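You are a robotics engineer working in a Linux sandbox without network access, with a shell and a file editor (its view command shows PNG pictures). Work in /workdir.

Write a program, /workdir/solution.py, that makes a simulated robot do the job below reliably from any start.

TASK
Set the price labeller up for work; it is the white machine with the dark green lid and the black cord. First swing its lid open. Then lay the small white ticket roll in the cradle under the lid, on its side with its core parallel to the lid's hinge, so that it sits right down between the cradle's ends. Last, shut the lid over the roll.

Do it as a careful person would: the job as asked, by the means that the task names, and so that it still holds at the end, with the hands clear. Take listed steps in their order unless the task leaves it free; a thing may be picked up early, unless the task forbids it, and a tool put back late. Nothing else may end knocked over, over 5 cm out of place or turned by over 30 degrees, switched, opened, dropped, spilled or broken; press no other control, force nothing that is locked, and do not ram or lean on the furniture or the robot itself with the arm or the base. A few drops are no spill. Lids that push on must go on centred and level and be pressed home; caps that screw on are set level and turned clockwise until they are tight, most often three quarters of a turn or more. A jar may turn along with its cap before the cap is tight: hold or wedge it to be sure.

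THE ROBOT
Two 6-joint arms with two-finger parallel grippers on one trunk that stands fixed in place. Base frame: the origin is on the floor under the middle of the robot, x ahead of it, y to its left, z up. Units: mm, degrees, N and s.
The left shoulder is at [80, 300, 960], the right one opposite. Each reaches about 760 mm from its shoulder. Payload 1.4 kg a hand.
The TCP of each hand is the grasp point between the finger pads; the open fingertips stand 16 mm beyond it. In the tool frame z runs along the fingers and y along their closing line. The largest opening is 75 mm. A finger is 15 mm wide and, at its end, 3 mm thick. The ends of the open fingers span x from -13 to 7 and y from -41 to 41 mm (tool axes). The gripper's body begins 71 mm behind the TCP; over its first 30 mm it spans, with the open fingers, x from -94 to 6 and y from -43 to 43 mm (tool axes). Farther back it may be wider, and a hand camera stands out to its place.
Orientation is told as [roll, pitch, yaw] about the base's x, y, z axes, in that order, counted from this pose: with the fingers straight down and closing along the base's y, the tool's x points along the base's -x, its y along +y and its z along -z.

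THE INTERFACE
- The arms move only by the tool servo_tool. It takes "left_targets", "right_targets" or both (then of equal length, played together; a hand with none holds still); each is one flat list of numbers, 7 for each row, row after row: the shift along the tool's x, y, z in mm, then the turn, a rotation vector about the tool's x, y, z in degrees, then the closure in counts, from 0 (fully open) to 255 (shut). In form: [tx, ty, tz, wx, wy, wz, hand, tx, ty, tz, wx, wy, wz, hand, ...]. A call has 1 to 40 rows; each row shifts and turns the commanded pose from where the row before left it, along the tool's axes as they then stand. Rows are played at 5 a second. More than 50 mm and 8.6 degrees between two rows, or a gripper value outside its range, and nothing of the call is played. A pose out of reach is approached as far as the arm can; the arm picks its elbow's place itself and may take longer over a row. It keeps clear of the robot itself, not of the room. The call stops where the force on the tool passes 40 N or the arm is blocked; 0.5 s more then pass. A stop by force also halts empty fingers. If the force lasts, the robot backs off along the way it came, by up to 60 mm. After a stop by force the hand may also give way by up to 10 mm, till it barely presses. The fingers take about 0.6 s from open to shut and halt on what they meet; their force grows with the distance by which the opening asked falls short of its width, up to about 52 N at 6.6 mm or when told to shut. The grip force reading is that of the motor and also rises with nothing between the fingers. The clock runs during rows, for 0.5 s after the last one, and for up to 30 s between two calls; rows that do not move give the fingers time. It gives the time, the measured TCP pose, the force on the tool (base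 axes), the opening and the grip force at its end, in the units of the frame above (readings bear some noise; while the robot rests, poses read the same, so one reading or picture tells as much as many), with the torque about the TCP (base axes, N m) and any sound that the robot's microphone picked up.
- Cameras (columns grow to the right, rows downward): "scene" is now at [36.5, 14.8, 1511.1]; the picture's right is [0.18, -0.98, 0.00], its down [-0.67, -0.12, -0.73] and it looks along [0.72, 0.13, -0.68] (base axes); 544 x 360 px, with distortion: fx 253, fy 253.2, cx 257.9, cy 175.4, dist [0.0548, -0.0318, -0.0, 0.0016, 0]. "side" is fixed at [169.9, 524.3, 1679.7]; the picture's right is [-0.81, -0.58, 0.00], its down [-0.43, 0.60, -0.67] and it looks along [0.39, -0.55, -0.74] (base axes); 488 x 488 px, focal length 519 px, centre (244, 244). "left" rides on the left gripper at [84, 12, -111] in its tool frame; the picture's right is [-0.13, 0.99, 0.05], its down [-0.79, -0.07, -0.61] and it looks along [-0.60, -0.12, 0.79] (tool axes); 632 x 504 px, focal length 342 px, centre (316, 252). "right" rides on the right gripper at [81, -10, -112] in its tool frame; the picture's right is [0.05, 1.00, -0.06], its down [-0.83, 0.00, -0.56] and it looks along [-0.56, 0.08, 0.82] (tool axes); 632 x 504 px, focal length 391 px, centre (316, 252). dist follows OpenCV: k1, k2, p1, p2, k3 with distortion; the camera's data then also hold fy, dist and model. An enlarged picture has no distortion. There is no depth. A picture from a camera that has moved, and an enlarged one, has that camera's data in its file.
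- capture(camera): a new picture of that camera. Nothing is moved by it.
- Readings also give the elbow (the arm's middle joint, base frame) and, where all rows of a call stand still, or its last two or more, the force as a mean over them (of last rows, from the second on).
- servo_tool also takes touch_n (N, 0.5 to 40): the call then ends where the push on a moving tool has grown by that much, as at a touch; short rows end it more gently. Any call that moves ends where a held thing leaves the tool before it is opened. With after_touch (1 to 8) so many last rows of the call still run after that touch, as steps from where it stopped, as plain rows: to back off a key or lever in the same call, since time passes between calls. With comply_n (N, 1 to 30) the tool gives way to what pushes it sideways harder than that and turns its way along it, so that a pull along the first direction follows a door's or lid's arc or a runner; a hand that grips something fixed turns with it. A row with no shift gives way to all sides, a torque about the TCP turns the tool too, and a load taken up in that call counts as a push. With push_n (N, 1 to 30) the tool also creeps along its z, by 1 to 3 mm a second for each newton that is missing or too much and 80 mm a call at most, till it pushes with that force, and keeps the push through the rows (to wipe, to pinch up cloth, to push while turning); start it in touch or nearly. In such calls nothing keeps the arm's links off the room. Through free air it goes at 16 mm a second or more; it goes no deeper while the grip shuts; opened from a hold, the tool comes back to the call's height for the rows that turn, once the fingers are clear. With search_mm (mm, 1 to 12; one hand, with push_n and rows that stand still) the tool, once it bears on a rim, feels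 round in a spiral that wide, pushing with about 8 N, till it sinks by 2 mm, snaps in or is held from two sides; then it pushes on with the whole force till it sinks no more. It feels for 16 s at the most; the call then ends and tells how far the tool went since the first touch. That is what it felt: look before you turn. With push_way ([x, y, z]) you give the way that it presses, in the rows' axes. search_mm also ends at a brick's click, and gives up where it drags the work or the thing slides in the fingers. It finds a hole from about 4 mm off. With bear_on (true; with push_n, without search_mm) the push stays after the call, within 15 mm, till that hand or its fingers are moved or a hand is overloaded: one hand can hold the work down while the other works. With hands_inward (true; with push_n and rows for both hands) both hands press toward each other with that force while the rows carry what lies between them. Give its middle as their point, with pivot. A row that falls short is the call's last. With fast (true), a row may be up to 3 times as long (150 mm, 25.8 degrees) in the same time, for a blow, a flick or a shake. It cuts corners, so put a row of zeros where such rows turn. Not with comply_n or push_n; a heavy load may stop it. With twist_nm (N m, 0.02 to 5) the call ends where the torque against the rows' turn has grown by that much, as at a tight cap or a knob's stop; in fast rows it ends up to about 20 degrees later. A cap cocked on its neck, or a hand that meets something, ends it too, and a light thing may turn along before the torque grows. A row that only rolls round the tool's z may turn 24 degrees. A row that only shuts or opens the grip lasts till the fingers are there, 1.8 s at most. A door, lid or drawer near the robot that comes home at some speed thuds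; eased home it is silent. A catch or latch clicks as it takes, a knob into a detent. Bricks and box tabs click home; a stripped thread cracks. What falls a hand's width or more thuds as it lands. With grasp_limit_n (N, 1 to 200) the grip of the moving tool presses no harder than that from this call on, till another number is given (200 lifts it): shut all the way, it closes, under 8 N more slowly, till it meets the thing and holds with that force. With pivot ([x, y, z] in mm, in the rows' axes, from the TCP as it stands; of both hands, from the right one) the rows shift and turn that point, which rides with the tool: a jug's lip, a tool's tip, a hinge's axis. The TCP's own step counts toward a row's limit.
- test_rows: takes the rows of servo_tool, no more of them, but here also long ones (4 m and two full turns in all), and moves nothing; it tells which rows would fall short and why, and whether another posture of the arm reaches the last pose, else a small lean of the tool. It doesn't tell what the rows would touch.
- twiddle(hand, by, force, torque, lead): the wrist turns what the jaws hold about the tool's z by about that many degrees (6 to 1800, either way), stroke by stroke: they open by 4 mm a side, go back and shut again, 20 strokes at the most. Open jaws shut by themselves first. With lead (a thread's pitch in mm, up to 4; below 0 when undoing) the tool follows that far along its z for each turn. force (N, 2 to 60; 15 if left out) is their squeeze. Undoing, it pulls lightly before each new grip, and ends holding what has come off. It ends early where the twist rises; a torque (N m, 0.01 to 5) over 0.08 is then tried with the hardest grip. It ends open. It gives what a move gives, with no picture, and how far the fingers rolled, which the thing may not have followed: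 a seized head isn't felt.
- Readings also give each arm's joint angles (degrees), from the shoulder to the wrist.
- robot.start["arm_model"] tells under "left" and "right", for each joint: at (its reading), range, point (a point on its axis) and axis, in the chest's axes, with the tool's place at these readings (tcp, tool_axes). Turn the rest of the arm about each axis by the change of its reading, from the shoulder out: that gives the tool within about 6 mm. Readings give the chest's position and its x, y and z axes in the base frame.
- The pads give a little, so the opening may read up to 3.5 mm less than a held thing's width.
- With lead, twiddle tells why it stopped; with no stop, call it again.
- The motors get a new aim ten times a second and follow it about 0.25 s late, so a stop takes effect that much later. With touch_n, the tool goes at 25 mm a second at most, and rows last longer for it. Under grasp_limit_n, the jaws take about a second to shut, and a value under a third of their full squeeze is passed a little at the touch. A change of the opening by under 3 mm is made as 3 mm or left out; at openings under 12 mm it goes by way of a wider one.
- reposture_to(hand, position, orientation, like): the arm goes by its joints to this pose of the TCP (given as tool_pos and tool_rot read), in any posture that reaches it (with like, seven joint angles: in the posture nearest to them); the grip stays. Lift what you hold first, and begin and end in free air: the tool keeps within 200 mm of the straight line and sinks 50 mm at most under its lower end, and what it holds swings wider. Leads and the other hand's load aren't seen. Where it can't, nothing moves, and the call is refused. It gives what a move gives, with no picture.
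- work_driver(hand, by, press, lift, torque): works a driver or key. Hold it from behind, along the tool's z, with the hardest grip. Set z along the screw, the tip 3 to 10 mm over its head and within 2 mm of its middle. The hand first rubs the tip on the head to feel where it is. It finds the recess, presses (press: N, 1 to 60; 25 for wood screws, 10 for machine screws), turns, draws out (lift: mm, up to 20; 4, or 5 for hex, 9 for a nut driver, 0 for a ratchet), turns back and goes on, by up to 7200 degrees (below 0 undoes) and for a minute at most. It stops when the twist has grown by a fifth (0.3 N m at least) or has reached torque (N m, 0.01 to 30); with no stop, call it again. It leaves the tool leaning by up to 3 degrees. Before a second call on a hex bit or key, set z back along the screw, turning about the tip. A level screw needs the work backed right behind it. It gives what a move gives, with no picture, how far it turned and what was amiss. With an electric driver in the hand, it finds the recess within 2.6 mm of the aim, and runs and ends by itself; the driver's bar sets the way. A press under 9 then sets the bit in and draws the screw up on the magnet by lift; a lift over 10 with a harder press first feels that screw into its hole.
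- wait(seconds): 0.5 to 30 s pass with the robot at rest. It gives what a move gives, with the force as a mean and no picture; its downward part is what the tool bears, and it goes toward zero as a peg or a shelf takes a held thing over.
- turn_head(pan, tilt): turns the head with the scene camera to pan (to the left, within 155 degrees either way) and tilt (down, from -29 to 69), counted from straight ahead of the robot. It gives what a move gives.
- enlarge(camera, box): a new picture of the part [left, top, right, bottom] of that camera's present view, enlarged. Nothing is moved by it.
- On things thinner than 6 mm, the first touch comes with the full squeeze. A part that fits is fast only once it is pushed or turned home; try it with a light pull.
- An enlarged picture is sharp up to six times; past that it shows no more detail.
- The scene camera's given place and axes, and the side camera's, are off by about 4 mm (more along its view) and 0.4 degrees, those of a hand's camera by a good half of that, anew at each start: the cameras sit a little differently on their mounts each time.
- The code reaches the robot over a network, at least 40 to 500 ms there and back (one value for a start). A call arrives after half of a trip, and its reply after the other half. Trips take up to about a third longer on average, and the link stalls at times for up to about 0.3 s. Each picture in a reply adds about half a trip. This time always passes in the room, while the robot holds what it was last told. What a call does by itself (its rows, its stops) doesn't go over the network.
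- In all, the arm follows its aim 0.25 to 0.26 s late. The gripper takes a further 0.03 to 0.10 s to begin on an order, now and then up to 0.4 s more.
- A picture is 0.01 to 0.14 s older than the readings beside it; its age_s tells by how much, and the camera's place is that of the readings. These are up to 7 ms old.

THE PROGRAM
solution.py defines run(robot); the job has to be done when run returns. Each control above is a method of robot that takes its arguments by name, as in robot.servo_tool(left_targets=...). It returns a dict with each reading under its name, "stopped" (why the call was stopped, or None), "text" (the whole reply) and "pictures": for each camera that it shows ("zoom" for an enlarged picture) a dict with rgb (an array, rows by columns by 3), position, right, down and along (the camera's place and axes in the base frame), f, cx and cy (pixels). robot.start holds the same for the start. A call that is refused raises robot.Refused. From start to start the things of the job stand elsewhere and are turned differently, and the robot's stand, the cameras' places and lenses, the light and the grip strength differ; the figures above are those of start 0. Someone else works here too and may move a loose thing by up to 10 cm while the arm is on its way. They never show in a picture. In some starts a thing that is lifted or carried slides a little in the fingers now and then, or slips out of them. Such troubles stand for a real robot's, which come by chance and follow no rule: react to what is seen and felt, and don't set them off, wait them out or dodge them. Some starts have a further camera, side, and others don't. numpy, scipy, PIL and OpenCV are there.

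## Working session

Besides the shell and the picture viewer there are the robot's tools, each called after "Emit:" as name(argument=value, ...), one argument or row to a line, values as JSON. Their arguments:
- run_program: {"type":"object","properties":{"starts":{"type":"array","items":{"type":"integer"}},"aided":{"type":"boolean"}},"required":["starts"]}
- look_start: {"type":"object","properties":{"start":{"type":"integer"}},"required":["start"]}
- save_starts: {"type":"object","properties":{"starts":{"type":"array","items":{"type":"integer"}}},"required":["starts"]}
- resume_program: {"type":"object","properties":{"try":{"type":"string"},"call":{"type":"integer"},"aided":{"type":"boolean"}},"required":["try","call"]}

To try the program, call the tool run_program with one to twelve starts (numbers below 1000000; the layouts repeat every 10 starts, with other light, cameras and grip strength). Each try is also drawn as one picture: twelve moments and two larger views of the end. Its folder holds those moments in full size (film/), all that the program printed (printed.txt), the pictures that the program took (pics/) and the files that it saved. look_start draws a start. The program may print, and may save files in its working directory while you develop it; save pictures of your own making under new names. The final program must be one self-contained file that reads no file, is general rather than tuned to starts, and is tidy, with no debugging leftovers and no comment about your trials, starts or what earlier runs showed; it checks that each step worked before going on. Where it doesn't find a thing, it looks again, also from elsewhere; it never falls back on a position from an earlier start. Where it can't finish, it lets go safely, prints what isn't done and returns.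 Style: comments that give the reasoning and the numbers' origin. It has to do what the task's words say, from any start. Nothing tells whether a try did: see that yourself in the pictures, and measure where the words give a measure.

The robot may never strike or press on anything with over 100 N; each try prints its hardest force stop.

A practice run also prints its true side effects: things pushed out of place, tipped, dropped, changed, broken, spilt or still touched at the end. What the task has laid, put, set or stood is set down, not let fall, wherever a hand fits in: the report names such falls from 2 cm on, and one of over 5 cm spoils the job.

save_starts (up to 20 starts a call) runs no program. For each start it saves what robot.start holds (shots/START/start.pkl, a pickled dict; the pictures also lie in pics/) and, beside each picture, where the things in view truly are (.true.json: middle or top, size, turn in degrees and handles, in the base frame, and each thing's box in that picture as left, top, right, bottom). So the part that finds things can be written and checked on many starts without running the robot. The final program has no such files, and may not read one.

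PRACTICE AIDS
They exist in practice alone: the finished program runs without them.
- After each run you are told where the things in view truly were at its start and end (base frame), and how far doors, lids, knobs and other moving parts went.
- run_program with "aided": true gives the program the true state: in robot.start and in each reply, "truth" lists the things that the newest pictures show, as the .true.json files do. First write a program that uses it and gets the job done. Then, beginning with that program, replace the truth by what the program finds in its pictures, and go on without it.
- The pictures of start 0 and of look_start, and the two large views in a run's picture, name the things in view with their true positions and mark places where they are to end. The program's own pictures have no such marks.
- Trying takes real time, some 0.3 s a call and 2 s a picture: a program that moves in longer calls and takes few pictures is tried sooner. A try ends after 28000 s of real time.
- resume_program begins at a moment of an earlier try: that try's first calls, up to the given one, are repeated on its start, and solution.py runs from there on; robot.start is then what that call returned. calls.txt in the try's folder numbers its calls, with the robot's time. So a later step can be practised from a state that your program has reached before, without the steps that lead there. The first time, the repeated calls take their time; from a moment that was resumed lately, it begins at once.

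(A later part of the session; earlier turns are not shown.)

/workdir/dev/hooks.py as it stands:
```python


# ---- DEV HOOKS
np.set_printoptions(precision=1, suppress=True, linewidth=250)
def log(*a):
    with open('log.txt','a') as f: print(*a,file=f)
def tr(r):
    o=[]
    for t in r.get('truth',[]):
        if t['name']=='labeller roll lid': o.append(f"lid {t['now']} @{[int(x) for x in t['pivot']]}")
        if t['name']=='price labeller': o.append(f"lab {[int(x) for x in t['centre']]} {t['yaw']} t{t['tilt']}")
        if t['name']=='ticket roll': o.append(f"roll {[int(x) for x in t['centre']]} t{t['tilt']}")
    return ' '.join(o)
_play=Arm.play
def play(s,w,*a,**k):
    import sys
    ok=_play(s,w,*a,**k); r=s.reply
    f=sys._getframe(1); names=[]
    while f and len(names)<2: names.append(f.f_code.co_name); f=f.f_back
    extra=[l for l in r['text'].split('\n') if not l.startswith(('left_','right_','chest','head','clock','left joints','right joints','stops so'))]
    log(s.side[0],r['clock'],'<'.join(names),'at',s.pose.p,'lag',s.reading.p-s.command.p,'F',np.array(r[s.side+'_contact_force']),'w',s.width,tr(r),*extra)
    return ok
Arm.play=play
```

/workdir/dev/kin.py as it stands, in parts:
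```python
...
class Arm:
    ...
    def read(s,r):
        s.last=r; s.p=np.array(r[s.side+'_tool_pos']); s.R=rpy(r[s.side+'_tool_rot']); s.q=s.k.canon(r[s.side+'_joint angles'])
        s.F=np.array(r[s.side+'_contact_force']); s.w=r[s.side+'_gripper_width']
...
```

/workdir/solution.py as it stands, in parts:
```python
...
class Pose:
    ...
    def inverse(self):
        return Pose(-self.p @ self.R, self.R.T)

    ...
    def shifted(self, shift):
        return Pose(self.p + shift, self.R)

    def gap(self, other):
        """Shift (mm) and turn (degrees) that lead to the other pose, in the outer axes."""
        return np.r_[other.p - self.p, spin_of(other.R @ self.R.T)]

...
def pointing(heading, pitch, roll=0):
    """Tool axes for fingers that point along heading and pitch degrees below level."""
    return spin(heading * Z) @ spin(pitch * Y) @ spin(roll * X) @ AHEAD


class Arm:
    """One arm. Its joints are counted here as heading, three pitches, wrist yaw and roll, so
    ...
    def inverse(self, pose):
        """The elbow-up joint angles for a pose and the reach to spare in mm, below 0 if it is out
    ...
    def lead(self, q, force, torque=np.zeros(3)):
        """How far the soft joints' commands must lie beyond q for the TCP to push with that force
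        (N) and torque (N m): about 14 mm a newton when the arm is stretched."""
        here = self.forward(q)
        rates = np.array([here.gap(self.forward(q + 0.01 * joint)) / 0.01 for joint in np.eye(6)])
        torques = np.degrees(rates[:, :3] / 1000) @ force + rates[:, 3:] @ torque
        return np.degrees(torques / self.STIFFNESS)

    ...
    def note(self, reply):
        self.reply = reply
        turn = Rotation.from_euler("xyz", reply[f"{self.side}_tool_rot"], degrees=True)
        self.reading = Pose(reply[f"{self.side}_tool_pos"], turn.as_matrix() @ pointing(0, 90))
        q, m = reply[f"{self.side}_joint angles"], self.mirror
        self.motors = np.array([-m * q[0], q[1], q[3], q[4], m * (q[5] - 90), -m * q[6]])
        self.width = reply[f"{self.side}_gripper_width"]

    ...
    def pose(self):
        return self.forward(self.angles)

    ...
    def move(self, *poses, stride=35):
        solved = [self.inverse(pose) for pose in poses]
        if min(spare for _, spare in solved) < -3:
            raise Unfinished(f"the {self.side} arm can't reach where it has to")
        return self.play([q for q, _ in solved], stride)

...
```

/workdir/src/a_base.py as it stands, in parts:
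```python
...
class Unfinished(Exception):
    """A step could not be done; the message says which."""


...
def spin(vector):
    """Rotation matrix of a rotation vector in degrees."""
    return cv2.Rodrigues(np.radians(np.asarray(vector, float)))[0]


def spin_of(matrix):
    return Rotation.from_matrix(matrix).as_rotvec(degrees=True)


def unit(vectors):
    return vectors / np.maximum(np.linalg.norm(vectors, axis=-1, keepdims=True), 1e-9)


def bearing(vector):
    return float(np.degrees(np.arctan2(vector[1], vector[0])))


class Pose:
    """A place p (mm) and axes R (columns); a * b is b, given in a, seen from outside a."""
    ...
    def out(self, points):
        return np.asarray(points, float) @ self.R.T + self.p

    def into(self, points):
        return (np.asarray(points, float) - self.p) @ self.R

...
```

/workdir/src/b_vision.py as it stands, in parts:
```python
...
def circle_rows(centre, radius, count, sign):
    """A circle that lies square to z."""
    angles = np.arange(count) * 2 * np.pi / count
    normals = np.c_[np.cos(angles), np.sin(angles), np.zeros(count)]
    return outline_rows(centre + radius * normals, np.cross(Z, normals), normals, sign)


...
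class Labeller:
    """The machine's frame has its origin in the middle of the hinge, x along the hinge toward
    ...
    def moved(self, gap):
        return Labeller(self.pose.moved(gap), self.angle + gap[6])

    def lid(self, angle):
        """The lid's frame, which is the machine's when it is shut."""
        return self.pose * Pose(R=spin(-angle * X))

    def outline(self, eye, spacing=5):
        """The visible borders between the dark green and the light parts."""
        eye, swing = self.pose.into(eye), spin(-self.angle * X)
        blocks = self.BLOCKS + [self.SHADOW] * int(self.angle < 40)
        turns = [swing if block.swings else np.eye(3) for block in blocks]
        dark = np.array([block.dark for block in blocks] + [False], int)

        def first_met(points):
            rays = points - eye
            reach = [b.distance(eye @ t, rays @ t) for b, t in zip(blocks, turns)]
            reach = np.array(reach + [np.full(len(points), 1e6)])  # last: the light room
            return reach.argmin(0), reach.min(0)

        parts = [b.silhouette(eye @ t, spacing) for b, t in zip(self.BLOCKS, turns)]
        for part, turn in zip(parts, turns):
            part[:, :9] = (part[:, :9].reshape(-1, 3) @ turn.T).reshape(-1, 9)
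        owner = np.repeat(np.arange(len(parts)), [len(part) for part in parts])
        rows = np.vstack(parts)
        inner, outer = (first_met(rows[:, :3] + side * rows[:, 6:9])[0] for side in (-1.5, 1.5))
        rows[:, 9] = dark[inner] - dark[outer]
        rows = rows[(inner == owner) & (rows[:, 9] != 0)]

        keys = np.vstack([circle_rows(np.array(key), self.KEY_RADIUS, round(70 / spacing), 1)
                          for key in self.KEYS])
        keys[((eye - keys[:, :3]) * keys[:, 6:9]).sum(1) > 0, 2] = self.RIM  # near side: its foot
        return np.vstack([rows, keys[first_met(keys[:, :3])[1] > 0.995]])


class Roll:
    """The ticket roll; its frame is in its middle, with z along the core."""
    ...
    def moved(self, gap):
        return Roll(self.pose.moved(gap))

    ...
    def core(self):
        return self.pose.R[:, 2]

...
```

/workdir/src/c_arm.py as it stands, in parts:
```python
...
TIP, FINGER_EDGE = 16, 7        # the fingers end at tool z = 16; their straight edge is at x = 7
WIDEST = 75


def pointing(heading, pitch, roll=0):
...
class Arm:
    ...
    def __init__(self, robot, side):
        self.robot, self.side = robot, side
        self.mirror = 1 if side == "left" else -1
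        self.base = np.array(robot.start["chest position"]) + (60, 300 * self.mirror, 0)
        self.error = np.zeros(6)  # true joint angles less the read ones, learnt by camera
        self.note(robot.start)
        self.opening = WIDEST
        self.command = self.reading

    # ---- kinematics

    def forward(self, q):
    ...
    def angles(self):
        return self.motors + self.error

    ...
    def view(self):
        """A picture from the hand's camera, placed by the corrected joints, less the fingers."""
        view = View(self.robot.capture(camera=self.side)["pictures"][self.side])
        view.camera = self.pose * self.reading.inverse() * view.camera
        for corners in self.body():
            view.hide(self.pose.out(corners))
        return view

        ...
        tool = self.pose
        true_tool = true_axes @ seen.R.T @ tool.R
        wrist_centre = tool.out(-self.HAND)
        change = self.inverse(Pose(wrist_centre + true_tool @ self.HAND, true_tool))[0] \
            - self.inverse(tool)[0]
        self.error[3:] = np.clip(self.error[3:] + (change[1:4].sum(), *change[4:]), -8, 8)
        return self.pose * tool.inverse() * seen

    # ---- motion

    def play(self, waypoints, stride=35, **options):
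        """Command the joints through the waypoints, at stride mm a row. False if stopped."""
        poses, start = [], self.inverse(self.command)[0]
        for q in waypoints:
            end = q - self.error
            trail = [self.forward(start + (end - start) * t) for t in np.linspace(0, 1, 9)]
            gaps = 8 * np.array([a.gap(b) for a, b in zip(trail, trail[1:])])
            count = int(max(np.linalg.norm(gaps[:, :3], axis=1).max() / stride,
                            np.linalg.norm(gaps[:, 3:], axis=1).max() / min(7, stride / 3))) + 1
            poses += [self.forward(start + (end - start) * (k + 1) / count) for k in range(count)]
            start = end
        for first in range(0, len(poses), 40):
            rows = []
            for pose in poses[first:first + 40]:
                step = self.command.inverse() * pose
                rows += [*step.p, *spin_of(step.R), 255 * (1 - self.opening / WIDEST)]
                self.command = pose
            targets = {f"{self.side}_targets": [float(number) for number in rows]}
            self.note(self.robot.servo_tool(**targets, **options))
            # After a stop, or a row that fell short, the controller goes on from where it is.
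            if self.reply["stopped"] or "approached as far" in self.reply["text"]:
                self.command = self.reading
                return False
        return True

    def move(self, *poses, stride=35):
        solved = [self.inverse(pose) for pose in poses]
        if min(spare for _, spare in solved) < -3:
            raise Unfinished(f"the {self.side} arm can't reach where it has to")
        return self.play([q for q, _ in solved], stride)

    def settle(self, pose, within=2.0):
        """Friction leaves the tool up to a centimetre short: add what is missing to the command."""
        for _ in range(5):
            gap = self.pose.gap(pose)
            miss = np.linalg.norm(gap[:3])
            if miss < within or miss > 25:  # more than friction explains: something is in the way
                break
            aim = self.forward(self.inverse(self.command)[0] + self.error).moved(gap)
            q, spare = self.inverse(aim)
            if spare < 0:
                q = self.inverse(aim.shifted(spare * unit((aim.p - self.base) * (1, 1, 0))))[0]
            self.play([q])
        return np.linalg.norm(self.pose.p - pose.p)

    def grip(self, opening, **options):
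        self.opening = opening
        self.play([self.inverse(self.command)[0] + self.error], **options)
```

```bash
cd /workdir && sed -E 's/roll \[[^]]*\] t[0-9]+//; s/<<module>//; s/ lab .* t0//' runs/010_start28/log.txt | cut -c1-170; sed -E 's/roll \[[^]]*\] t[0-9]+//; s/<<module>//; s/ lab .* t0//' runs/010_start0/log.txt | grep -v '^F' | tail -n 12 | cut -c1-170
```

```text
machine [747.1 309.9 958. ] 4.560272388307805 -0.1473085632427826 lid -0.0 @[759, 303, 959] 
roll [472.9 130.1 881.5] [ 0. -0.  1.]
l 5.2 move<run at [ 429.5  419.5 1040.3] lag [-0.6 -0.2 -2.5] F [2.3 0.5 0.8] w 75.0 lid -0.0 @[759, 303, 959] 
l 8.0 move<run at [ 641.9  192.5 1033. ] lag [-4.6  0.9  0.5] F [-8.5  3.  -3.6] w 46.0 lid -0.0 @[759, 303, 959] 
sight 0.76 [ 4.3 -6.7  0.6 -0.   0.   0. ] 0.3299666291075371 err [ 0.   0.   0.   1.6  0.3 -3.3]
l 9.6 move<run at [ 749.7  177.7 1003.4] lag [-1.9  0.5 -0.6] F [-9.1  3.1  0.7] w 46.0 lid -0.0 @[759, 303, 959] 
l 10.9 move<run at [751.8 177.2 980.9] lag [-0.1  0.6  9.5] F [ 1.6 -0.1  2.5] w 46.0 lid -0.0 @[759, 303, 959] 
l 11.8 run at [751.2 177.6 971.5] lag [ 4.5 -0.1 27.4] F [-0.1  0.1  2.2] w 46.0 lid -0.0 @[759, 303, 959] 
l 13.1 grip<run at [751.4 175.1 972.6] lag [ 4.8 -3.1 27.5] F [-1.2  0.9  1.2] w 18.8 lid 0.0 @[759, 303, 959] 
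l 14.3 run at [751.1 171.1 974.9] lag [ -5.9   9.3 -57.5] F [ 1.8 -0.2 -3. ] w 18.8 lid 0.1 @[759, 303, 959] 
F 4 2.3632470517917454 [-0.3 -0.1  0.  -0.3  0.  -0.3]
l 15.3 run at [751.6 170.8 977.7] lag [  -4.6   16.8 -102. ] F [-2.7  2.3 -7.2] w 18.8 lid 0.1 @[759, 303, 959] 
F 7 5.158215465561511 [-0.3 -0.2 -0.1 -0.5  0.  -0.6]
l 16.1 run at [751.8 170.7 978.1] lag [  -1.7   19.9 -129.5] F [-5.6  1.5 -8. ] w 18.8 lid 0.1 @[759, 303, 959] 
F 9 5.550718414823791 [-0.3 -0.2 -0.1 -0.6  0.  -0.6]
l 17.1 run at [751.8 169.4 981.7] lag [   2.4   22.4 -156.1] F [  9.9  -0.4 -10.9] w 18.8 lid 0.1 @[759, 302, 959] 
F 11 9.145931271259883 [-0.4 -0.4 -0.2 -0.7  0.  -0.7]
l 17.9 run at [752.1 169.4 982.5] lag [   8.7   25.  -182.9] F [ 11.3  -0.4 -12.3] w 18.8 lid 0.3 @[759, 302, 959] 
F 13 9.950888511290259 [-0.4 -0.4 -0.2 -0.9  0.1 -1. ]
l 18.8 run at [ 757.1  160.7 1033.9] lag [  20.6   19.  -160. ] F [-10.7   3.8  -9.8] w 19.3 lid 20.5 @[764, 287, 984]  lab [832, 188, 972] 5.0 t7
F 15 61.29620146615753 [-0.8 -2.1 -1.2 -6.4  0.9 -7.1]
l 20.1 run at [ 750.8  169.3 1000.9] lag [ -6.1   8.2 -32.7] F [-0.4 -0.5 -0.8] w 18.8 lid 12.0 @[753, 295, 959] 
l 25.0 move<run at [ 735.2  346.8 1080. ] lag [-2.3 -6.7  4.9] F [ 0.  -2.2  3.7] w 18.6 lid 105.0 @[756, 299, 959] 
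l 25.8 run at [ 735.4  345.9 1079.6] lag [-0.  -1.3  0.2] F [3.4 0.5 1.3] w 18.6 lid 105.0 @[756, 299, 959] 
l 26.8 grip<run at [ 735.3  345.6 1079.6] lag [-0.  -1.2  0.1] F [ 2.7 -0.3 -0.5] w 45.6 lid 105.0 @[756, 299, 959] 
l 28.6 move<run at [ 638.3  373.  1062.4] lag [ 3.  -2.1 -5.1] F [ 8.3  0.3 -2.2] w 45.6 lid 105.0 @[756, 299, 959] 
l 32.5 move<run at [ 431.8  416.8 1038.9] lag [ 1.7 -2.9 -3.8] F [-2.  -2.4 -3.3] w 45.6 lid 105.0 @[756, 299, 959] 
machine [745.9 306.4 956.7] 5.619374713964519 105.96398908897173
l 36.7 move<run at [ 619.3  227.5 1035.7] lag [-3.7 -1.5  3.4] F [2.9 0.2 1.8] w 9.3 lid 105.0 @[756, 299, 959] 
sight 0.69 [  5.  -10.4   3.8  -0.   -0.    0. ] 104.29863180427583 err [ 0.   0.   0.   1.4 -0.5 -1.5]
l 41.7 move<run at [ 695.6  369.  1052.4] lag [-3.4  0.8  5.2] F [-9.9 -2.4  1.8] w 9.3 lid 105.0 @[756, 299, 959] 
l 48.3 move<run at [715.3 190.  978.7] lag [-1.3  2.6  6.6] F [-5.6  2.9  1.7] w 9.3 lid 3.2 @[756, 299, 959] 
l 49.1 run at [714.9 189.4 977.3] lag [ 0.8  1.9 17.3] F [-4.2  1.4  2.3] w 9.3 lid 2.5 @[756, 299, 959] 
F 1 [ -46.3 -102.6   16.8]
l 49.8 run at [714.9 189.6 976.1] lag [ 3.7  1.6 29.2] F [-5.   1.5  3. ] w 9.3 lid 2.5 @[756, 299, 959] 
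F 2 [ -46.2 -102.4   15.7]
l 50.6 run at [715.8 189.8 976.3] lag [ 7.7  1.3 41. ] F [-5.7  2.3  3.9] w 9.2 lid 2.4 @[756, 299, 959] 
F 3 [ -45.3 -102.2   15.8]
l 51.4 run at [715.7 189.8 974.8] lag [11.3  0.4 52.6] F [-3.4  1.3  4.1] w 9.2 lid 2.4 @[756, 299, 959] 
F 4 [ -45.5 -102.3   14.3]
l 52.2 run at [715.7 189.8 973.7] lag [14.8 -0.7 64. ] F [-4.   1.9  5.5] w 9.2 lid 2.3 @[756, 299, 959] 
F 5 [ -45.4 -102.3   13.2]
l 53.0 run at [715.9 189.7 972.9] lag [19.  -1.7 75.6] F [-3.8  1.3  5.6] w 9.2 lid 2.3 @[756, 299, 959] 
F 6 [ -45.3 -102.4   12.4]
l 53.7 run at [715.7 190.1 972.5] lag [23.3 -2.6 86.8] F [-4.4  0.5  7.4] w 9.2 lid 2.2 @[756, 299, 959] 
F 7 [ -45.4 -102.    12.1]
l 54.5 run at [716.  189.9 971.9] lag [28.6 -3.7 97.9] F [-3.9  1.4  8.2] w 9.2 lid 2.2 @[756, 299, 959] 
F 8 [ -45.2 -102.1   11.4]
l 55.4 run at [715.3 190.  970.3] lag [ 32.7  -5.1 108. ] F [-3.1  1.5  9.1] w 9.2 lid 2.1 @[756, 299, 959] 
F 9 [ -45.8 -102.     9.8]
l 56.1 run at [715.2 190.3 969.9] lag [ 37.9  -5.9 118.5] F [0.  1.1 9.7] w 9.2 lid 2.0 @[756, 299, 959] 
F 10 [ -45.9 -101.7    9.4]
l 56.9 run at [715.5 190.  969.5] lag [ 43.8  -6.9 128.9] F [ 0.2 -0.6 10.5] w 9.2 lid 2.0 @[756, 299, 959] 
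F 11 [ -45.6 -102.1    9. ]
l 57.9 run at [715.2 190.  968.8] lag [ 49.6  -8.7 139.1] F [-2.8  0.8 10.8] w 9.2 lid 1.9 @[756, 299, 959] 
F 12 [ -45.9 -102.     8.3]
l 58.7 run at [715.4 191.2 967.6] lag [ 55.7  -9.  149.2] F [-1.  -0.2 13. ] w 9.2 lid 1.9 @[756, 299, 959] 
F 13 [ -45.6 -100.9    7.1]
l 59.4 run at [715.8 189.8 967.7] lag [ 62.4 -11.9 159. ] F [ 0.3  1.3 12.7] w 9.2 lid 1.8 @[756, 299, 959] 
F 14 [ -45.4 -102.2    7.2]
l 60.2 run at [715.6 189.9 966.2] lag [ 68.9 -13.3 168.6] F [-2.3  0.2 12.7] w 9.2 lid 1.8 @[756, 299, 959] 
F 15 [ -45.6 -102.2    5.7]
l 62.2 move<run at [716.9 189.7 994.6] lag [  0.2   2.2 -15.9] F [ 0.   0.8 -4.2] w 9.3 lid 2.6 @[756, 299, 959] 
l 65.2 move<run at [ 433.8  419.  1041.5] lag [ 3.6 -0.4 -1.2] F [6.1 2.6 2.8] w 9.3 lid 2.6 @[756, 299, 959] 
machine [738.2 305.2 959.4] 6.072079574352866 3.577103391692985
l 51.2 run at [687.5  47.7 977.8] lag [20.3 -7.8 89.9] F [-4.7  2.7  7.5] w 9.2 lid 2.2 @[749, 154, 964] 
l 51.9 run at [687.   46.6 977.4] lag [ 23.9 -10.5 101. ] F [-1.2  1.5  8.4] w 9.2 lid 2.1 @[749, 154, 964] 
l 52.7 run at [686.4  46.7 976.7] lag [ 27.6 -12.3 111.6] F [0.4 0.  7.8] w 9.2 lid 2.1 @[749, 154, 964] 
l 53.4 run at [686.   46.6 975.5] lag [ 32.  -14.7 122. ] F [ 3.1 -1.5  8.3] w 9.2 lid 2.0 @[749, 154, 964] 
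l 54.2 run at [686.4  47.7 974.3] lag [ 36.7 -16.8 132.3] F [ 2.8 -1.3 10.2] w 9.2 lid 1.9 @[749, 154, 964] 
l 54.9 run at [686.   46.6 974.3] lag [ 41.3 -19.7 142.5] F [-1.   1.  10.2] w 9.2 lid 1.9 @[749, 154, 964] 
l 55.7 run at [686.1  46.4 973.6] lag [ 47.  -22.3 152.6] F [ 0.   0.  12.6] w 9.2 lid 1.8 @[749, 154, 964] 
l 56.5 run at [685.9  46.8 971.7] lag [ 52.5 -24.8 162.5] F [-4.   1.5 13.2] w 9.2 lid 1.8 @[749, 154, 964] 
l 57.2 run at [686.4  48.1 971.7] lag [ 58.6 -27.2 172.1] F [-1.8  1.3 14.8] w 9.2 lid 1.7 @[749, 154, 964] 
l 59.2 move<run at [690.6  47.6 997.8] lag [  3.2   1.1 -15.4] F [ 7.4 -3.1 -1.7] w 9.2 lid 2.6 @[749, 154, 964] 
l 62.9 move<run at [ 435.   419.5 1043.8] lag [ 4.6 -0.2 -2.4] F [5.4 1.4 2.9] w 9.2 lid 2.6 @[749, 154, 964] 
machine [745.4 151.3 960.7] -2.3947042662000455 3.580352072594202
```

View /workdir/runs/010_start28/film.png

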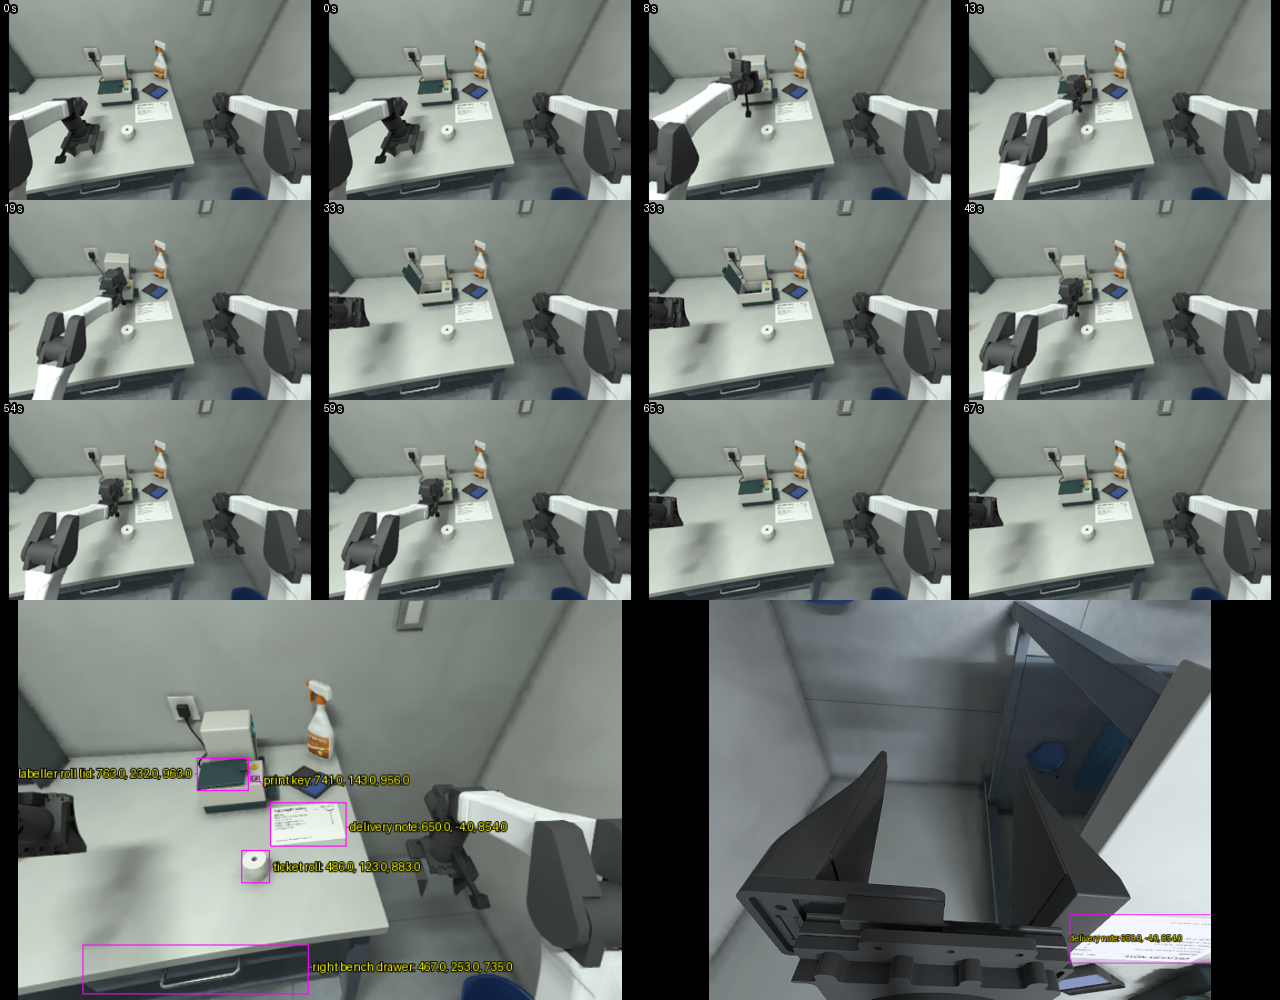

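```bash
cd /workdir && sed -n 28,34p runs/010_start28/calls.txt | cut -c1-120; cat > dev/p8.py <<'E'

def run(robot):
    arm=Arm(robot,'left'); arm.opening=10; arm.command=arm.reading.shifted([1.3,-2.6,-6.6])
    q=arm.inverse(arm.reading.shifted([0,-15,-6]))[0]
    arm.play([arm.inverse(arm.reading.shifted([0,-18,10]))[0]]); arm.play([q])
    for F in (5,10,14,16,17,18,19,20,21,22,23,24,25,26,27,28,29,30):
        ok=arm.play([q+arm.lead(q,-F*Z)]); log('F',F,arm.lead(q,-F*Z))
        if not ok: break
    arm.move(arm.pose.shifted(40*Z))
E
cat src/[a-d]_*.py dev/hooks.py dev/p8.py > solution.py; cat > dev/l.sh <<'E'
sed -E 's/<<module>//; s/ lab \[[^]]*\] [-0-9.]+ t0//; s/; the commanded pose is now the measured one//' "$@" | cut -c1-220
E
```

```text
28 36.7 s servo_tool
29 36.7 s capture
30 41.7 s servo_tool
31 48.3 s servo_tool
32 49.1 s servo_tool
33 49.8 s servo_tool
34 50.6 s servo_tool
```

Emit:
resume_program(
  try="010_start28",
  call=31,
  aided=true,
)

```text
start 28: the program ran to its end; ended at 58 s after 11 calls; force stops 0; side effects: the hand isn't clear of roll lid; picture: runs/011_start28/film.png
truly, at the start (base frame, mm): labeller roll lid middle [764.0, 235.0, 960.0], turned to -0.0 degrees (shut 0.0, open 105.0); ticket roll middle [486.0, 123.0, 883.0], turned 112.0 degrees; right bench drawer middle [467.0, 253.0, 735.0], slid to 0.0 (shut 0.0, open 330.0); print key middle [741.0, 147.0, 956.0], slid to -0.0 (shut 0.0, open 2.0); delivery note middle [650.0, -4.0, 854.0], turned -86.0 degrees; clear key middle [796.0, 151.0, 956.0], slid to -0.0 (shut 0.0, open 2.0)
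truly, at the end (base frame, mm): labeller roll lid middle [763.0, 232.0, 960.0], turned to -0.0 degrees (shut 0.0, open 105.0); ticket roll middle [486.0, 123.0, 883.0], turned 112.0 degrees; print key middle [741.0, 143.0, 956.0], slid to -0.0 (shut 0.0, open 2.0); clear key middle [796.0, 148.0, 956.0], slid to -0.0 (shut 0.0, open 2.0); price labeller middle [826.0, 200.0, 962.0], turned 5.0 degrees; delivery note middle [650.0, -4.0, 854.0], turned -86.0 degrees; ink pad middle [833.0, -19.0, 862.0], turned -42.0 degrees; price labeller cord middle [982.0, 365.0, 892.0]; right bench drawer middle [467.0, 253.0, 735.0], slid to 0.0 (shut 0.0, open 330.0); surface spray middle [1000.0, -67.0, 989.0], turned -132.0 degrees; price labeller plug middle [1040.0, 395.0, 1024.0], turned -86.0 degrees; surface spray trigger middle [1025.0, -39.0, 1079.0], turned to -0.0 degrees (shut 0.0, open 20.0)
truly, parts that move: labeller roll lid turns from 0 (shut) to 105 (open) degrees: -0 at the start, -0 to 105 on the way, -0 at the end; right bench drawer slides from 0 (shut) to 330 (open) mm: 0 at the start, 0 to 0 on the way, 0 at the end; print key slides from 0 (shut) to 2 (open) mm: -0 at the start, -0 to -0 on the way, -0 at the end; clear key slides from 0 (shut) to 2 (open) mm: -0 at the start, -0 to -0 on the way, -0 at the end; surface spray trigger turns from 0 (shut) to 20 (open) degrees: -0 at the start, -0 to -0 on the way, -0 at the end
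```

```bash
cd /workdir && sh dev/l.sh runs/011*/log.txt
```

```text
l 49.1 run at [715.3 175.6 991.4] lag [-1.6  1.2 -2.2] F [-6.6  2.3 -2.4] w 9.3 lid 3.1 @[756, 299, 959] roll [486, 123, 883] t0
l 49.9 run at [717.6 176.9 991.1] lag [ 1.  -0.2 13.1] F [ 0.3 -0.4  2. ] w 9.3 lid 3.1 @[756, 299, 959] roll [486, 123, 883] t0
l 50.8 run at [716.2 176.6 980. ] lag [14.9 -4.5 64.7] F [-1.8  0.6  6.1] w 9.2 lid 2.3 @[756, 299, 959] roll [486, 123, 883] t0
F 5 [ 0.   2.3  1.6  6.4 -0.2 -0. ]
l 51.8 run at [714.8 175.6 976.2] lag [ 36.7 -10.4 119.2] F [ 0.8 -0.2 10.7] w 9.2 lid 2.0 @[756, 299, 959] roll [486, 123, 883] t0
F 10 [ 0.   4.6  3.3 12.8 -0.4 -0. ]
l 52.8 run at [714.4 178.6 973. ] lag [ 60.2 -14.2 158.9] F [ 2.2 -0.8 14. ] w 9.2 lid 1.7 @[756, 299, 959] roll [486, 123, 883] t0
F 14 [ 0.   6.5  4.6 17.9 -0.6 -0. ]
l 53.6 run at [714.2 178.9 971.2] lag [ 73.1 -17.5 178.1] F [-1.1  0.7 14.8] w 9.3 lid 1.6 @[756, 299, 959] roll [486, 123, 883] t0
F 16 [ 0.   7.4  5.2 20.4 -0.6 -0. ]
l 54.4 run at [712.6 179.2 965.8] lag [ 78.7 -19.  182.2] F [ 0.2  0.1 15.6] w 9.2 lid -0.0 @[756, 299, 959] roll [486, 123, 883] t0 heard: click
F 17 [ 0.   7.9  5.6 21.7 -0.7 -0. ]
l 55.1 run at [712.9 180.5 964.7] lag [ 86.4 -20.1 191. ] F [-2.5  0.  15.6] w 9.2 lid -0.0 @[756, 299, 959] roll [486, 123, 883] t0
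F 18 [ 0.   8.3  5.9 23.  -0.7 -0. ]
l 55.9 run at [712.2 180.7 964.2] lag [ 93.4 -21.7 199.4] F [ 3.8 -1.3 16.1] w 9.2 lid -0.0 @[756, 299, 959] roll [486, 123, 883] t0
F 19 [ 0.   8.8  6.2 24.2 -0.8 -0.1]
l 57.4 run at [715.1 180.6 985. ] lag [0. 0. 0.] F [-9.2  2.7  1.6] w 9.3 lid -0.0 @[756, 299, 959] roll [486, 123, 883] t0 stopped in row 1 (left hand): the arm was blocked (hand on something outside)
F 20 [ 0.   9.2  6.5 25.5 -0.8 -0.1]
l 58.4 move<run at [713.6 181.7 983.5] lag [ -1.6   1.2 -41.5] F [-1.3  0.2 -3.9] w 9.3 lid -0.0 @[756, 299, 959] roll [486, 123, 883] t0
```

```bash
cd /workdir && cat > dev/p8.py <<'E'

def run(robot):
    arm=Arm(robot,'left'); arm.opening=10; arm.command=arm.reading.shifted([1.3,-2.6,-6.6])
    P0=arm.reading
    def home(P):
        e=Rotation.from_matrix(P.R@pointing(0,90).T).as_euler('xyz',degrees=True)
        r=robot.reposture_to(hand='left',position=[float(x) for x in P.p],orientation=[float(x) for x in e],like=arm.reply['left_joint angles'])
        arm.note(r); arm.command=P; log('reposture',r['clock'],P.gap(arm.reading),r['text'][-200:].split('\n')[-2:])
    for dy in (45,35,25,15):
        up=P0.shifted([0,dy,45]); home(up); arm.move(up.shifted(50*Z)); arm.move(up)
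        q=arm.inverse(P0.shifted([0,dy,-4]))[0]; arm.play([q+arm.lead(q,-4*Z)],stride=15)
        ok=arm.play([q+arm.lead(q,-32*Z)],stride=45); log('r',102-dy)
        click='click' in arm.reply['text']
        arm.play([arm.inverse(up)[0]],stride=45)
        if click: break
E
cat src/[a-d]_*.py dev/hooks.py dev/p8.py > solution.py
```

```text
(no output)
```

Emit:
resume_program(
  try="010_start28",
  call=31,
  aided=true,
)

```text
start 28: the program ran to its end; ended at 73 s after 18 calls; force stops 0; side effects: none; picture: runs/012_start28/film.png
truly, at the start (base frame, mm): labeller roll lid middle [764.0, 235.0, 960.0], turned to -0.0 degrees (shut 0.0, open 105.0); ticket roll middle [486.0, 123.0, 883.0], turned 112.0 degrees; right bench drawer middle [467.0, 253.0, 735.0], slid to 0.0 (shut 0.0, open 330.0); print key middle [741.0, 147.0, 956.0], slid to -0.0 (shut 0.0, open 2.0); delivery note middle [650.0, -4.0, 854.0], turned -86.0 degrees; clear key middle [796.0, 151.0, 956.0], slid to -0.0 (shut 0.0, open 2.0)
truly, at the end (base frame, mm): labeller roll lid middle [763.0, 232.0, 960.0], turned to -0.0 degrees (shut 0.0, open 105.0); ticket roll middle [486.0, 123.0, 883.0], turned 112.0 degrees; labeller roll bay top [763.0, 234.0, 889.0], turned 5.0 degrees; print key middle [741.0, 143.0, 956.0], slid to -0.0 (shut 0.0, open 2.0); clear key middle [796.0, 148.0, 956.0], slid to -0.0 (shut 0.0, open 2.0); price labeller middle [826.0, 200.0, 962.0], turned 5.0 degrees; delivery note middle [650.0, -4.0, 854.0], turned -86.0 degrees; ink pad middle [833.0, -19.0, 862.0], turned -42.0 degrees; price labeller cord middle [982.0, 365.0, 892.0]; price labeller plug middle [1040.0, 395.0, 1024.0], turned -86.0 degrees;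 right bench drawer middle [467.0, 253.0, 735.0], slid to 0.0 (shut 0.0, open 330.0); surface spray middle [1000.0, -67.0, 989.0], turned -132.0 degrees; surface spray trigger middle [1025.0, -39.0, 1079.0], turned to -0.0 degrees (shut 0.0, open 20.0)
truly, parts that move: labeller roll lid turns from 0 (shut) to 105 (open) degrees: -0 at the start, -0 to 3.2 on the way, -0 at the end; right bench drawer slides from 0 (shut) to 330 (open) mm: 0 at the start, 0 to 0 on the way, 0 at the end; print key slides from 0 (shut) to 2 (open) mm: -0 at the start, -0 to -0 on the way, -0 at the end; clear key slides from 0 (shut) to 2 (open) mm: -0 at the start, -0 to -0 on the way, -0 at the end; surface spray trigger turns from 0 (shut) to 20 (open) degrees: -0 at the start, -0 to -0 on the way, -0 at the end
```

```bash
cd /workdir && sh dev/l.sh runs/012*/log.txt
```

```text
reposture 49.1 [ -0.1  -1.1 -15.2   0.    1.2   0.1] ['chest axes: [[1.0, 0.0, 0.0], [0.0, 1.0, 0.0], [0.0, 0.0, 1.0]]', 'head pan, tilt: [-3.5, 43.1]']
l 50.1 move<run at [ 716.9  237.6 1067.4] lag [  0.1   0.5 -11.4] F [-1.4 -0.2 -4.7] w 9.3 lid 3.1 @[756, 299, 959] roll [486, 123, 883] t0
l 51.1 move<run at [ 716.3  235.7 1041.6] lag [-0.5 -0.8 12.4] F [0.2 0.  3.3] w 9.3 lid 3.1 @[756, 299, 959] roll [486, 123, 883] t0
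l 53.1 run at [714.3 237.5 978.9] lag [ 9.6 -0.5 49.4] F [-5.   0.2  5.9] w 9.3 lid 2.5 @[756, 299, 959] roll [486, 123, 883] t0
l 55.5 run at [717.6 241.6 978.4] lag [0. 0. 0.] F [-1.8 -0.3  5.7] w 9.2 lid 2.4 @[756, 299, 959] roll [486, 123, 883] t0 stopped in row 9 (left hand): the arm was blocked (hand on something outside)
r 57
l 56.5 run at [712.7 237.6 986.8] lag [ -4.2   0.4 -41.7] F [-0.6  0.7 -3.6] w 9.3 lid 2.6 @[756, 299, 959] roll [486, 123, 883] t0
reposture 57.3 [ 1.8  1.  -5.8 -0.1  0.6 -0.2] ['head pan, tilt: [-3.5, 43.1]', 'stops so far: 1']
l 58.3 move<run at [ 717.4  227.3 1068.3] lag [  0.9   0.8 -10.9] F [-0.5  0.  -2.1] w 9.3 lid 2.6 @[756, 299, 959] roll [486, 123, 883] t0
l 59.3 move<run at [ 716.3  228.7 1043.9] lag [-0.1  1.4 14.7] F [ 4.2 -0.8  2.9] w 9.3 lid 2.6 @[756, 299, 959] roll [486, 123, 883] t0
l 61.2 run at [715.3 228.5 979.1] lag [11.1 -0.1 49.8] F [-0.7  0.2  5.2] w 9.3 lid 2.5 @[756, 299, 959] roll [486, 123, 883] t0
l 63.7 run at [696.9 238.1 975.2] lag [0. 0. 0.] F [-17.1   2.9   1.3] w 9.3 lid 2.6 @[756, 299, 959] roll [486, 123, 883] t0 stopped in row 9 (left hand): the arm was blocked (hand on something outside)
r 67
l 64.8 run at [ 732.3  225.5 1010.8] lag [ 15.8  -1.6 -17.3] F [-3.2  0.2  0.5] w 9.3 lid 2.6 @[756, 299, 959] roll [486, 123, 883] t0
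reposture 65.6 [  1.2   1.5 -13.5   0.3   1.8  -0.2] ['head pan, tilt: [-3.5, 43.1]', 'stops so far: 2']
l 66.6 move<run at [ 717.5  218.1 1067.1] lag [  0.7   1.9 -12.1] F [-3.6  0.8 -3. ] w 9.3 lid 2.6 @[756, 299, 959] roll [486, 123, 883] t0
l 67.6 move<run at [ 715.8  218.7 1042. ] lag [-0.8  1.9 13.1] F [ 0.1 -0.2  2. ] w 9.3 lid 2.6 @[756, 299, 959] roll [486, 123, 883] t0
l 69.6 run at [714.6 219.2 979. ] lag [10.1 -0.1 50.1] F [ 1.8 -0.6  4.4] w 9.3 lid 2.5 @[756, 299, 959] roll [486, 123, 883] t0
l 72.0 run at [705.8 223.4 977. ] lag [0. 0. 0.] F [-13.1   2.5   2.9] w 9.3 lid -0.0 @[756, 299, 959] roll [486, 123, 883] t0 heard: click stopped in row 9 (left hand): the arm was blocked (hand on something outside)
r 77
l 73.0 run at [ 725.6  214.6 1003.6] lag [  8.9  -2.5 -26.1] F [-0.4  1.  -1. ] w 9.3 lid -0.0 @[757, 299, 959] roll [486, 123, 883] t0
```

```bash
cd /workdir && python3 tmp/e2.py | grep -v tab
```

```text
0 -12: [18.2  7.7 18.  30.  10. ] pick 4 | 0: [11.2  1.1 28.  28.   8. ] pick -0 | 10: [14.1  6.7 28.  18.  11. ] pick 31 | 20: [17.  13.7 27.   7.  16. ] pick 47
1 -12: [18.2  7.7 18.  30.  10. ] pick -24 | 0: [15.8  6.6 24.  24.   9. ] pick -53 | 10: [19.  12.9 24.  14.  11. ] pick 4 | 20: [22.2 20.8 23.   3.  16. ] pick 28
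2 -12: [22.7 12.6 16.  28.   2. ] pick -36 | 0: [26.9 19.8 17.  17.   0. ] pick -51 | 10: [30.9 27.3 18.   8.  -3. ] pick -8 | 20: [34.5 32.1 15.   5.   8. ] pick 16
3 -12: [18.2  7.7 18.  30.  10. ] pick 27 | 0: [13.9  4.5 25.  25.  11. ] pick 21 | 10: [17.5 11.1 25.  15.  12. ] pick 46 | 20: [20.7 18.8 24.   4.  16. ] pick 65
4 -12: [18.2  7.7 18.  30.  10. ] pick 2 | 0: [17.2  8.6 22.  22.  12. ] pick -7 | 10: [21.  15.6 22.  12.  13. ] pick 27 | 20: [24.6 23.6 22.   2.  13. ] pick 45
5 -12: [24.4 14.1 17.  29.  -6. ] pick -66 | 0: [28.6 21.8 16.  16.  -2. ] pick -50 | 10: [32.3 29.  17.   7.  -4. ] pick -29 | 20: [36.2 33.4 14.   6.   5. ] pick -7
6 -12: [18.2  7.7 18.  30.  10. ] pick 15 | 0: [17.6  9.  22.  22.  11. ] pick 16 | 10: [21.  15.6 22.  12.  13. ] pick 42 | 20: [25.2 23.8 23.   3.   9. ] pick 55
7 -12: [18.2  7.7 18.  30.  10. ] pick 27 | 0: [14.   4.3 26.  26.   8. ] pick 22 | 10: [17.1 10.6 25.  15.  13. ] pick 47 | 20: [20.3 18.4 24.   4.  17. ] pick 60
8 -12: [18.2  7.7 18.  30.  10. ] pick 26 | 0: [10.1  0.  28.  28.  10. ] pick 23 | 10: [ 8.6  0.  32.  22.  11. ] pick 49 | 20: [11.1  5.8 32.  12.  14. ] pick 62
9 -12: [25.6 15.5 16.  28.  -8. ] pick -31 | 0: [ 30.1  22.6  18.   18.  -12. ] pick -50 | 10: [33.5 30.2 17.   7.  -8. ] pick 0 | 20: [37.6 34.3 13.   7.   4. ] pick 21
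```

```bash
cd /workdir && python3 - <<'E'
s=open('src/a_base.py').read()
s=s.replace('''    """A step could not be done; the message says which."""
''','''    """The job can't go on; the message says why."""


class Missed(Exception):
    """One attempt at a step went wrong; a fresh look and another attempt may do it."""
''')
open('src/a_base.py','w').write(s)

s=open('src/b_vision.py').read()
s=s.replace('''    def outline(self, eye, spacing=5):
        eye = self.pose.into(eye)
        end =''','''    def extent(self, direction):
        """How far the roll stands out from its middle in that direction."""
        along = min(1, abs(self.core @ direction))
        return self.HALF * along + self.RADIUS * np.sqrt(1 - along ** 2)

    def hull(self):
        rims = [circle_rows(end * (self.HALF + 2) * Z, self.RADIUS + 2, 16, 0) for end in (-1, 1)]
        return self.pose.out(np.vstack(rims)[:, :3])

    def outline(self, eye, spacing=5):
        eye = self.pose.into(eye)
        end =''')
open('src/b_vision.py','w').write(s)

s=open('src/c_arm.py').read()
a=s.index('    # ---- motion')
s=s[:a]+'''    # ---- motion

    @property
    def aim(self):
        """The commanded joint angles."""
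        return self.inverse(self.command)[0] + self.error

    def play(self, waypoints, stride=35, **options):
        """Command the joints through the waypoints, at stride mm a row. False if stopped."""
        poses, start = [], self.aim - self.error
        for q in waypoints:
            end = q - self.error
            trail = [self.forward(start + (end - start) * t) for t in np.linspace(0, 1, 9)]
            gaps = 8 * np.array([a.gap(b) for a, b in zip(trail, trail[1:])])
            count = int(max(np.linalg.norm(gaps[:, :3], axis=1).max() / stride,
                            np.linalg.norm(gaps[:, 3:], axis=1).max() / min(7, stride / 3))) + 1
            poses += [self.forward(start + (end - start) * (k + 1) / count) for k in range(count)]
            start = end
        for first in range(0, len(poses), 40):
            rows = []
            for pose in poses[first:first + 40]:
                step = self.command.inverse() * pose
                rows += [*step.p, *spin_of(step.R), 255 * (1 - self.opening / WIDEST)]
                self.command = pose
            targets = {f"{self.side}_targets": [float(number) for number in rows]}
            self.note(self.robot.servo_tool(**targets, **options))
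            # After a stop, or a row that fell short, the controller goes on from where the arm
            # was just then, which the reading at the call's end tells only roughly.
            if self.reply["stopped"] or "approached as far" in self.reply["text"]:
                self.command, self.adrift = self.reading, True
                return False
        return True

    def solve(self, pose):
        q, spare = self.inverse(pose)
        if spare < -SHORTFALL:
            raise Missed(f"the {self.side} arm can't reach there")
        if spare < 0:
            q = self.inverse(pose.shifted(1.2 * spare * unit((pose.p - self.base) * (1, 1, 0))))[0]
        return q

    def move(self, *poses, stride=35, push=None):
        """Go through the poses, and bear on the last with the force push (N)."""
        waypoints = [self.solve(pose) for pose in poses]
        if push is not None:
            waypoints.append(waypoints[-1] + self.lead(waypoints[-1], push))
        if not self.play(waypoints, stride):
            raise Missed(self.reply["stopped"] or f"the {self.side} arm fell short")

    def settle(self, pose, within=2.0):
        """Friction leaves the tool up to a centimetre short: add what is missing to the command."""
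        for _ in range(4):
            gap = self.pose.gap(pose)
            miss = np.linalg.norm(gap[:3])
            if miss > 25:
                raise Missed(f"something is in the {self.side} hand's way")
            if miss < within:
                break
            self.move(self.forward(self.aim).moved(gap))

    def grip(self, opening, limit=200):
        self.opening = opening
        self.play([self.aim], grasp_limit_n=limit)

    def withdraw(self):
        """Go back the way that was noted, to the resting place, and make the command sure again."""
        for _ in range(3):
            way = [pose for pose in self.way_out if self.spare(pose) > -SHORTFALL]
            if self.play([self.solve(pose) for pose in way + [self.rest]]):
                break
            # Begin again with the nearest pose of the way.
            self.way_out = way[np.argmin([np.linalg.norm(pose.p - self.pose.p)
                                          for pose in way + [self.rest]]):]
        self.way_out = []
        if self.adrift:
            pose = self.forward(self.solve(self.rest) - self.error)
            turn = Rotation.from_matrix(pose.R @ pointing(0, 90).T).as_euler("xyz", degrees=True)
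            self.note(self.robot.reposture_to(
                hand=self.side, position=pose.p.tolist(), orientation=turn.tolist(),
                like=self.reply[f"{self.side}_joint angles"]))
            self.command, self.adrift = pose, False
'''
s=s.replace('''        self.command = self.reading

''','''        self.command, self.adrift = self.reading, False
        # At rest the hand is over everything low on the bench and out of the head's view. The
        # wrist can't keep the fingers straight down for more than a short rise.
        self.rest = Pose(self.base + (370, 120 if side == "left" else 0, 90), pointing(0, 50))
        self.way_out = [Pose(self.pose.p + 70 * Z, pointing(0, 85))]

''',1)
s=s.replace('''WIDEST = 75
''','''WIDEST = 75
SHORTFALL = 10                  # mm by which a pose may be out of reach and still be made do with
''')
open('src/c_arm.py','w').write(s)
E
cat > src/e_job.py <<'E'


# ------------------------------------------------------------------ plans

def tab_grip(machine, angle, height=13):
    """The tool along the hinge, its fingers either side of the lid's tab. At height 13 the inner
    finger rests on the lid, which keeps the outer one 5 mm over the keys."""
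    return machine.lid(angle) * Pose((-12, -126, height), pointing(0, 8))


def before_lid(machine, angle):
    """Short of the machine, off the lid's outer face; the camera stays high over the bench."""
    return machine.lid(angle) * Pose((-110, -115, 65), pointing(0, 25))


def plan_laying(arm, machine, hold):
    """The cradle is too far off to be reached from above, so the fingers slant in over its near
    end. Gives the least way (mm) that the roll still has to sink when it is let go, and the
    tool's pose for that in the machine's frame. hold is the roll's pose in the tool."""
    best = np.inf, None
    for pitch in range(8, 41, 2):
        tool = pointing(0, pitch)
        roll = Roll(Pose(R=tool) * hold)
        if abs(roll.core[2]) > 0.51:  # as long as it is thick, it would stand up from 45 degrees
            continue
        play, slope = Labeller.BAY_END - roll.extent(X) - 4, np.radians(pitch)
        for x in np.linspace(-play, play, 12) - roll.pose.p[0]:
            on_rim = Labeller.RIM + FINGER_EDGE / np.cos(slope) \
                - (x + Labeller.BAY_END) * np.tan(slope)
            on_floor = Labeller.FLOOR + roll.extent(Z) - roll.pose.p[2]
            pose = Pose((x, Labeller.CRADLE_Y, max(on_rim, on_floor)), tool)
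            sink = pose.p[2] + roll.pose.p[2] - Labeller.FLOOR - Roll.RADIUS
            if sink < best[0] and arm.spare(machine.pose * pose) > 1:
                best = sink, pose
    return best


def roll_hold(lean, depth=7):
    """The roll in the tool: pinched across its diameter, depth mm from its near end, by the pads'
    middle, 7 mm short of the fingertips. lean tips its far end away from the camera."""
    return Pose((0, 0, TIP - 7), spin(-lean * Y)) * Pose((Roll.HALF - depth) * Z)


def plan_grips(arm, machine, roll):
    """The ways to take the roll from the bench, as (lean, tool pose), best first. The less the
    roll leans from the fingers' line, the deeper it can be held into the cradle."""
    if roll.upright:
        ways = [(lean, pointing(heading, 90) @ spin(-lean * Y).T)
                for lean in (0, 12, 35, 50) for heading in range(-180, 180, 10)]
    else:
        ways = [(lean, pointing(bearing(end * roll.core), lean))
                for lean in (38, 55, 75, 90) for end in (-1, 1)]
    grips = []
    for lean, axes in ways:
        pass
    return grips
E
python3 - <<'E'
exec(open('/workdir/dev/t.py').read())
for lam in (0,20):
    h=roll_hold(lam); T=Pose((0,0,0),pointing(0,90))*h.inverse(); print(lam,'tool z',T.R[:,2].round(2),'tool x',T.R[:,0].round(2),T.p, 'core at pitch 25',(pointing(0,25)@h.R[:,2]).round(2))
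E
```

```text
0 tool z [ 0.  0. -1.] tool x [-1.  0. -0.] [-0.   0.  30.5] core at pitch 25 [ 0.9  0.  -0.4]
20 tool z [-0.3  0.  -0.9] tool x [-0.9  0.   0.3] [ 3.1  0.  30. ] core at pitch 25 [ 1.   0.  -0.1]
```

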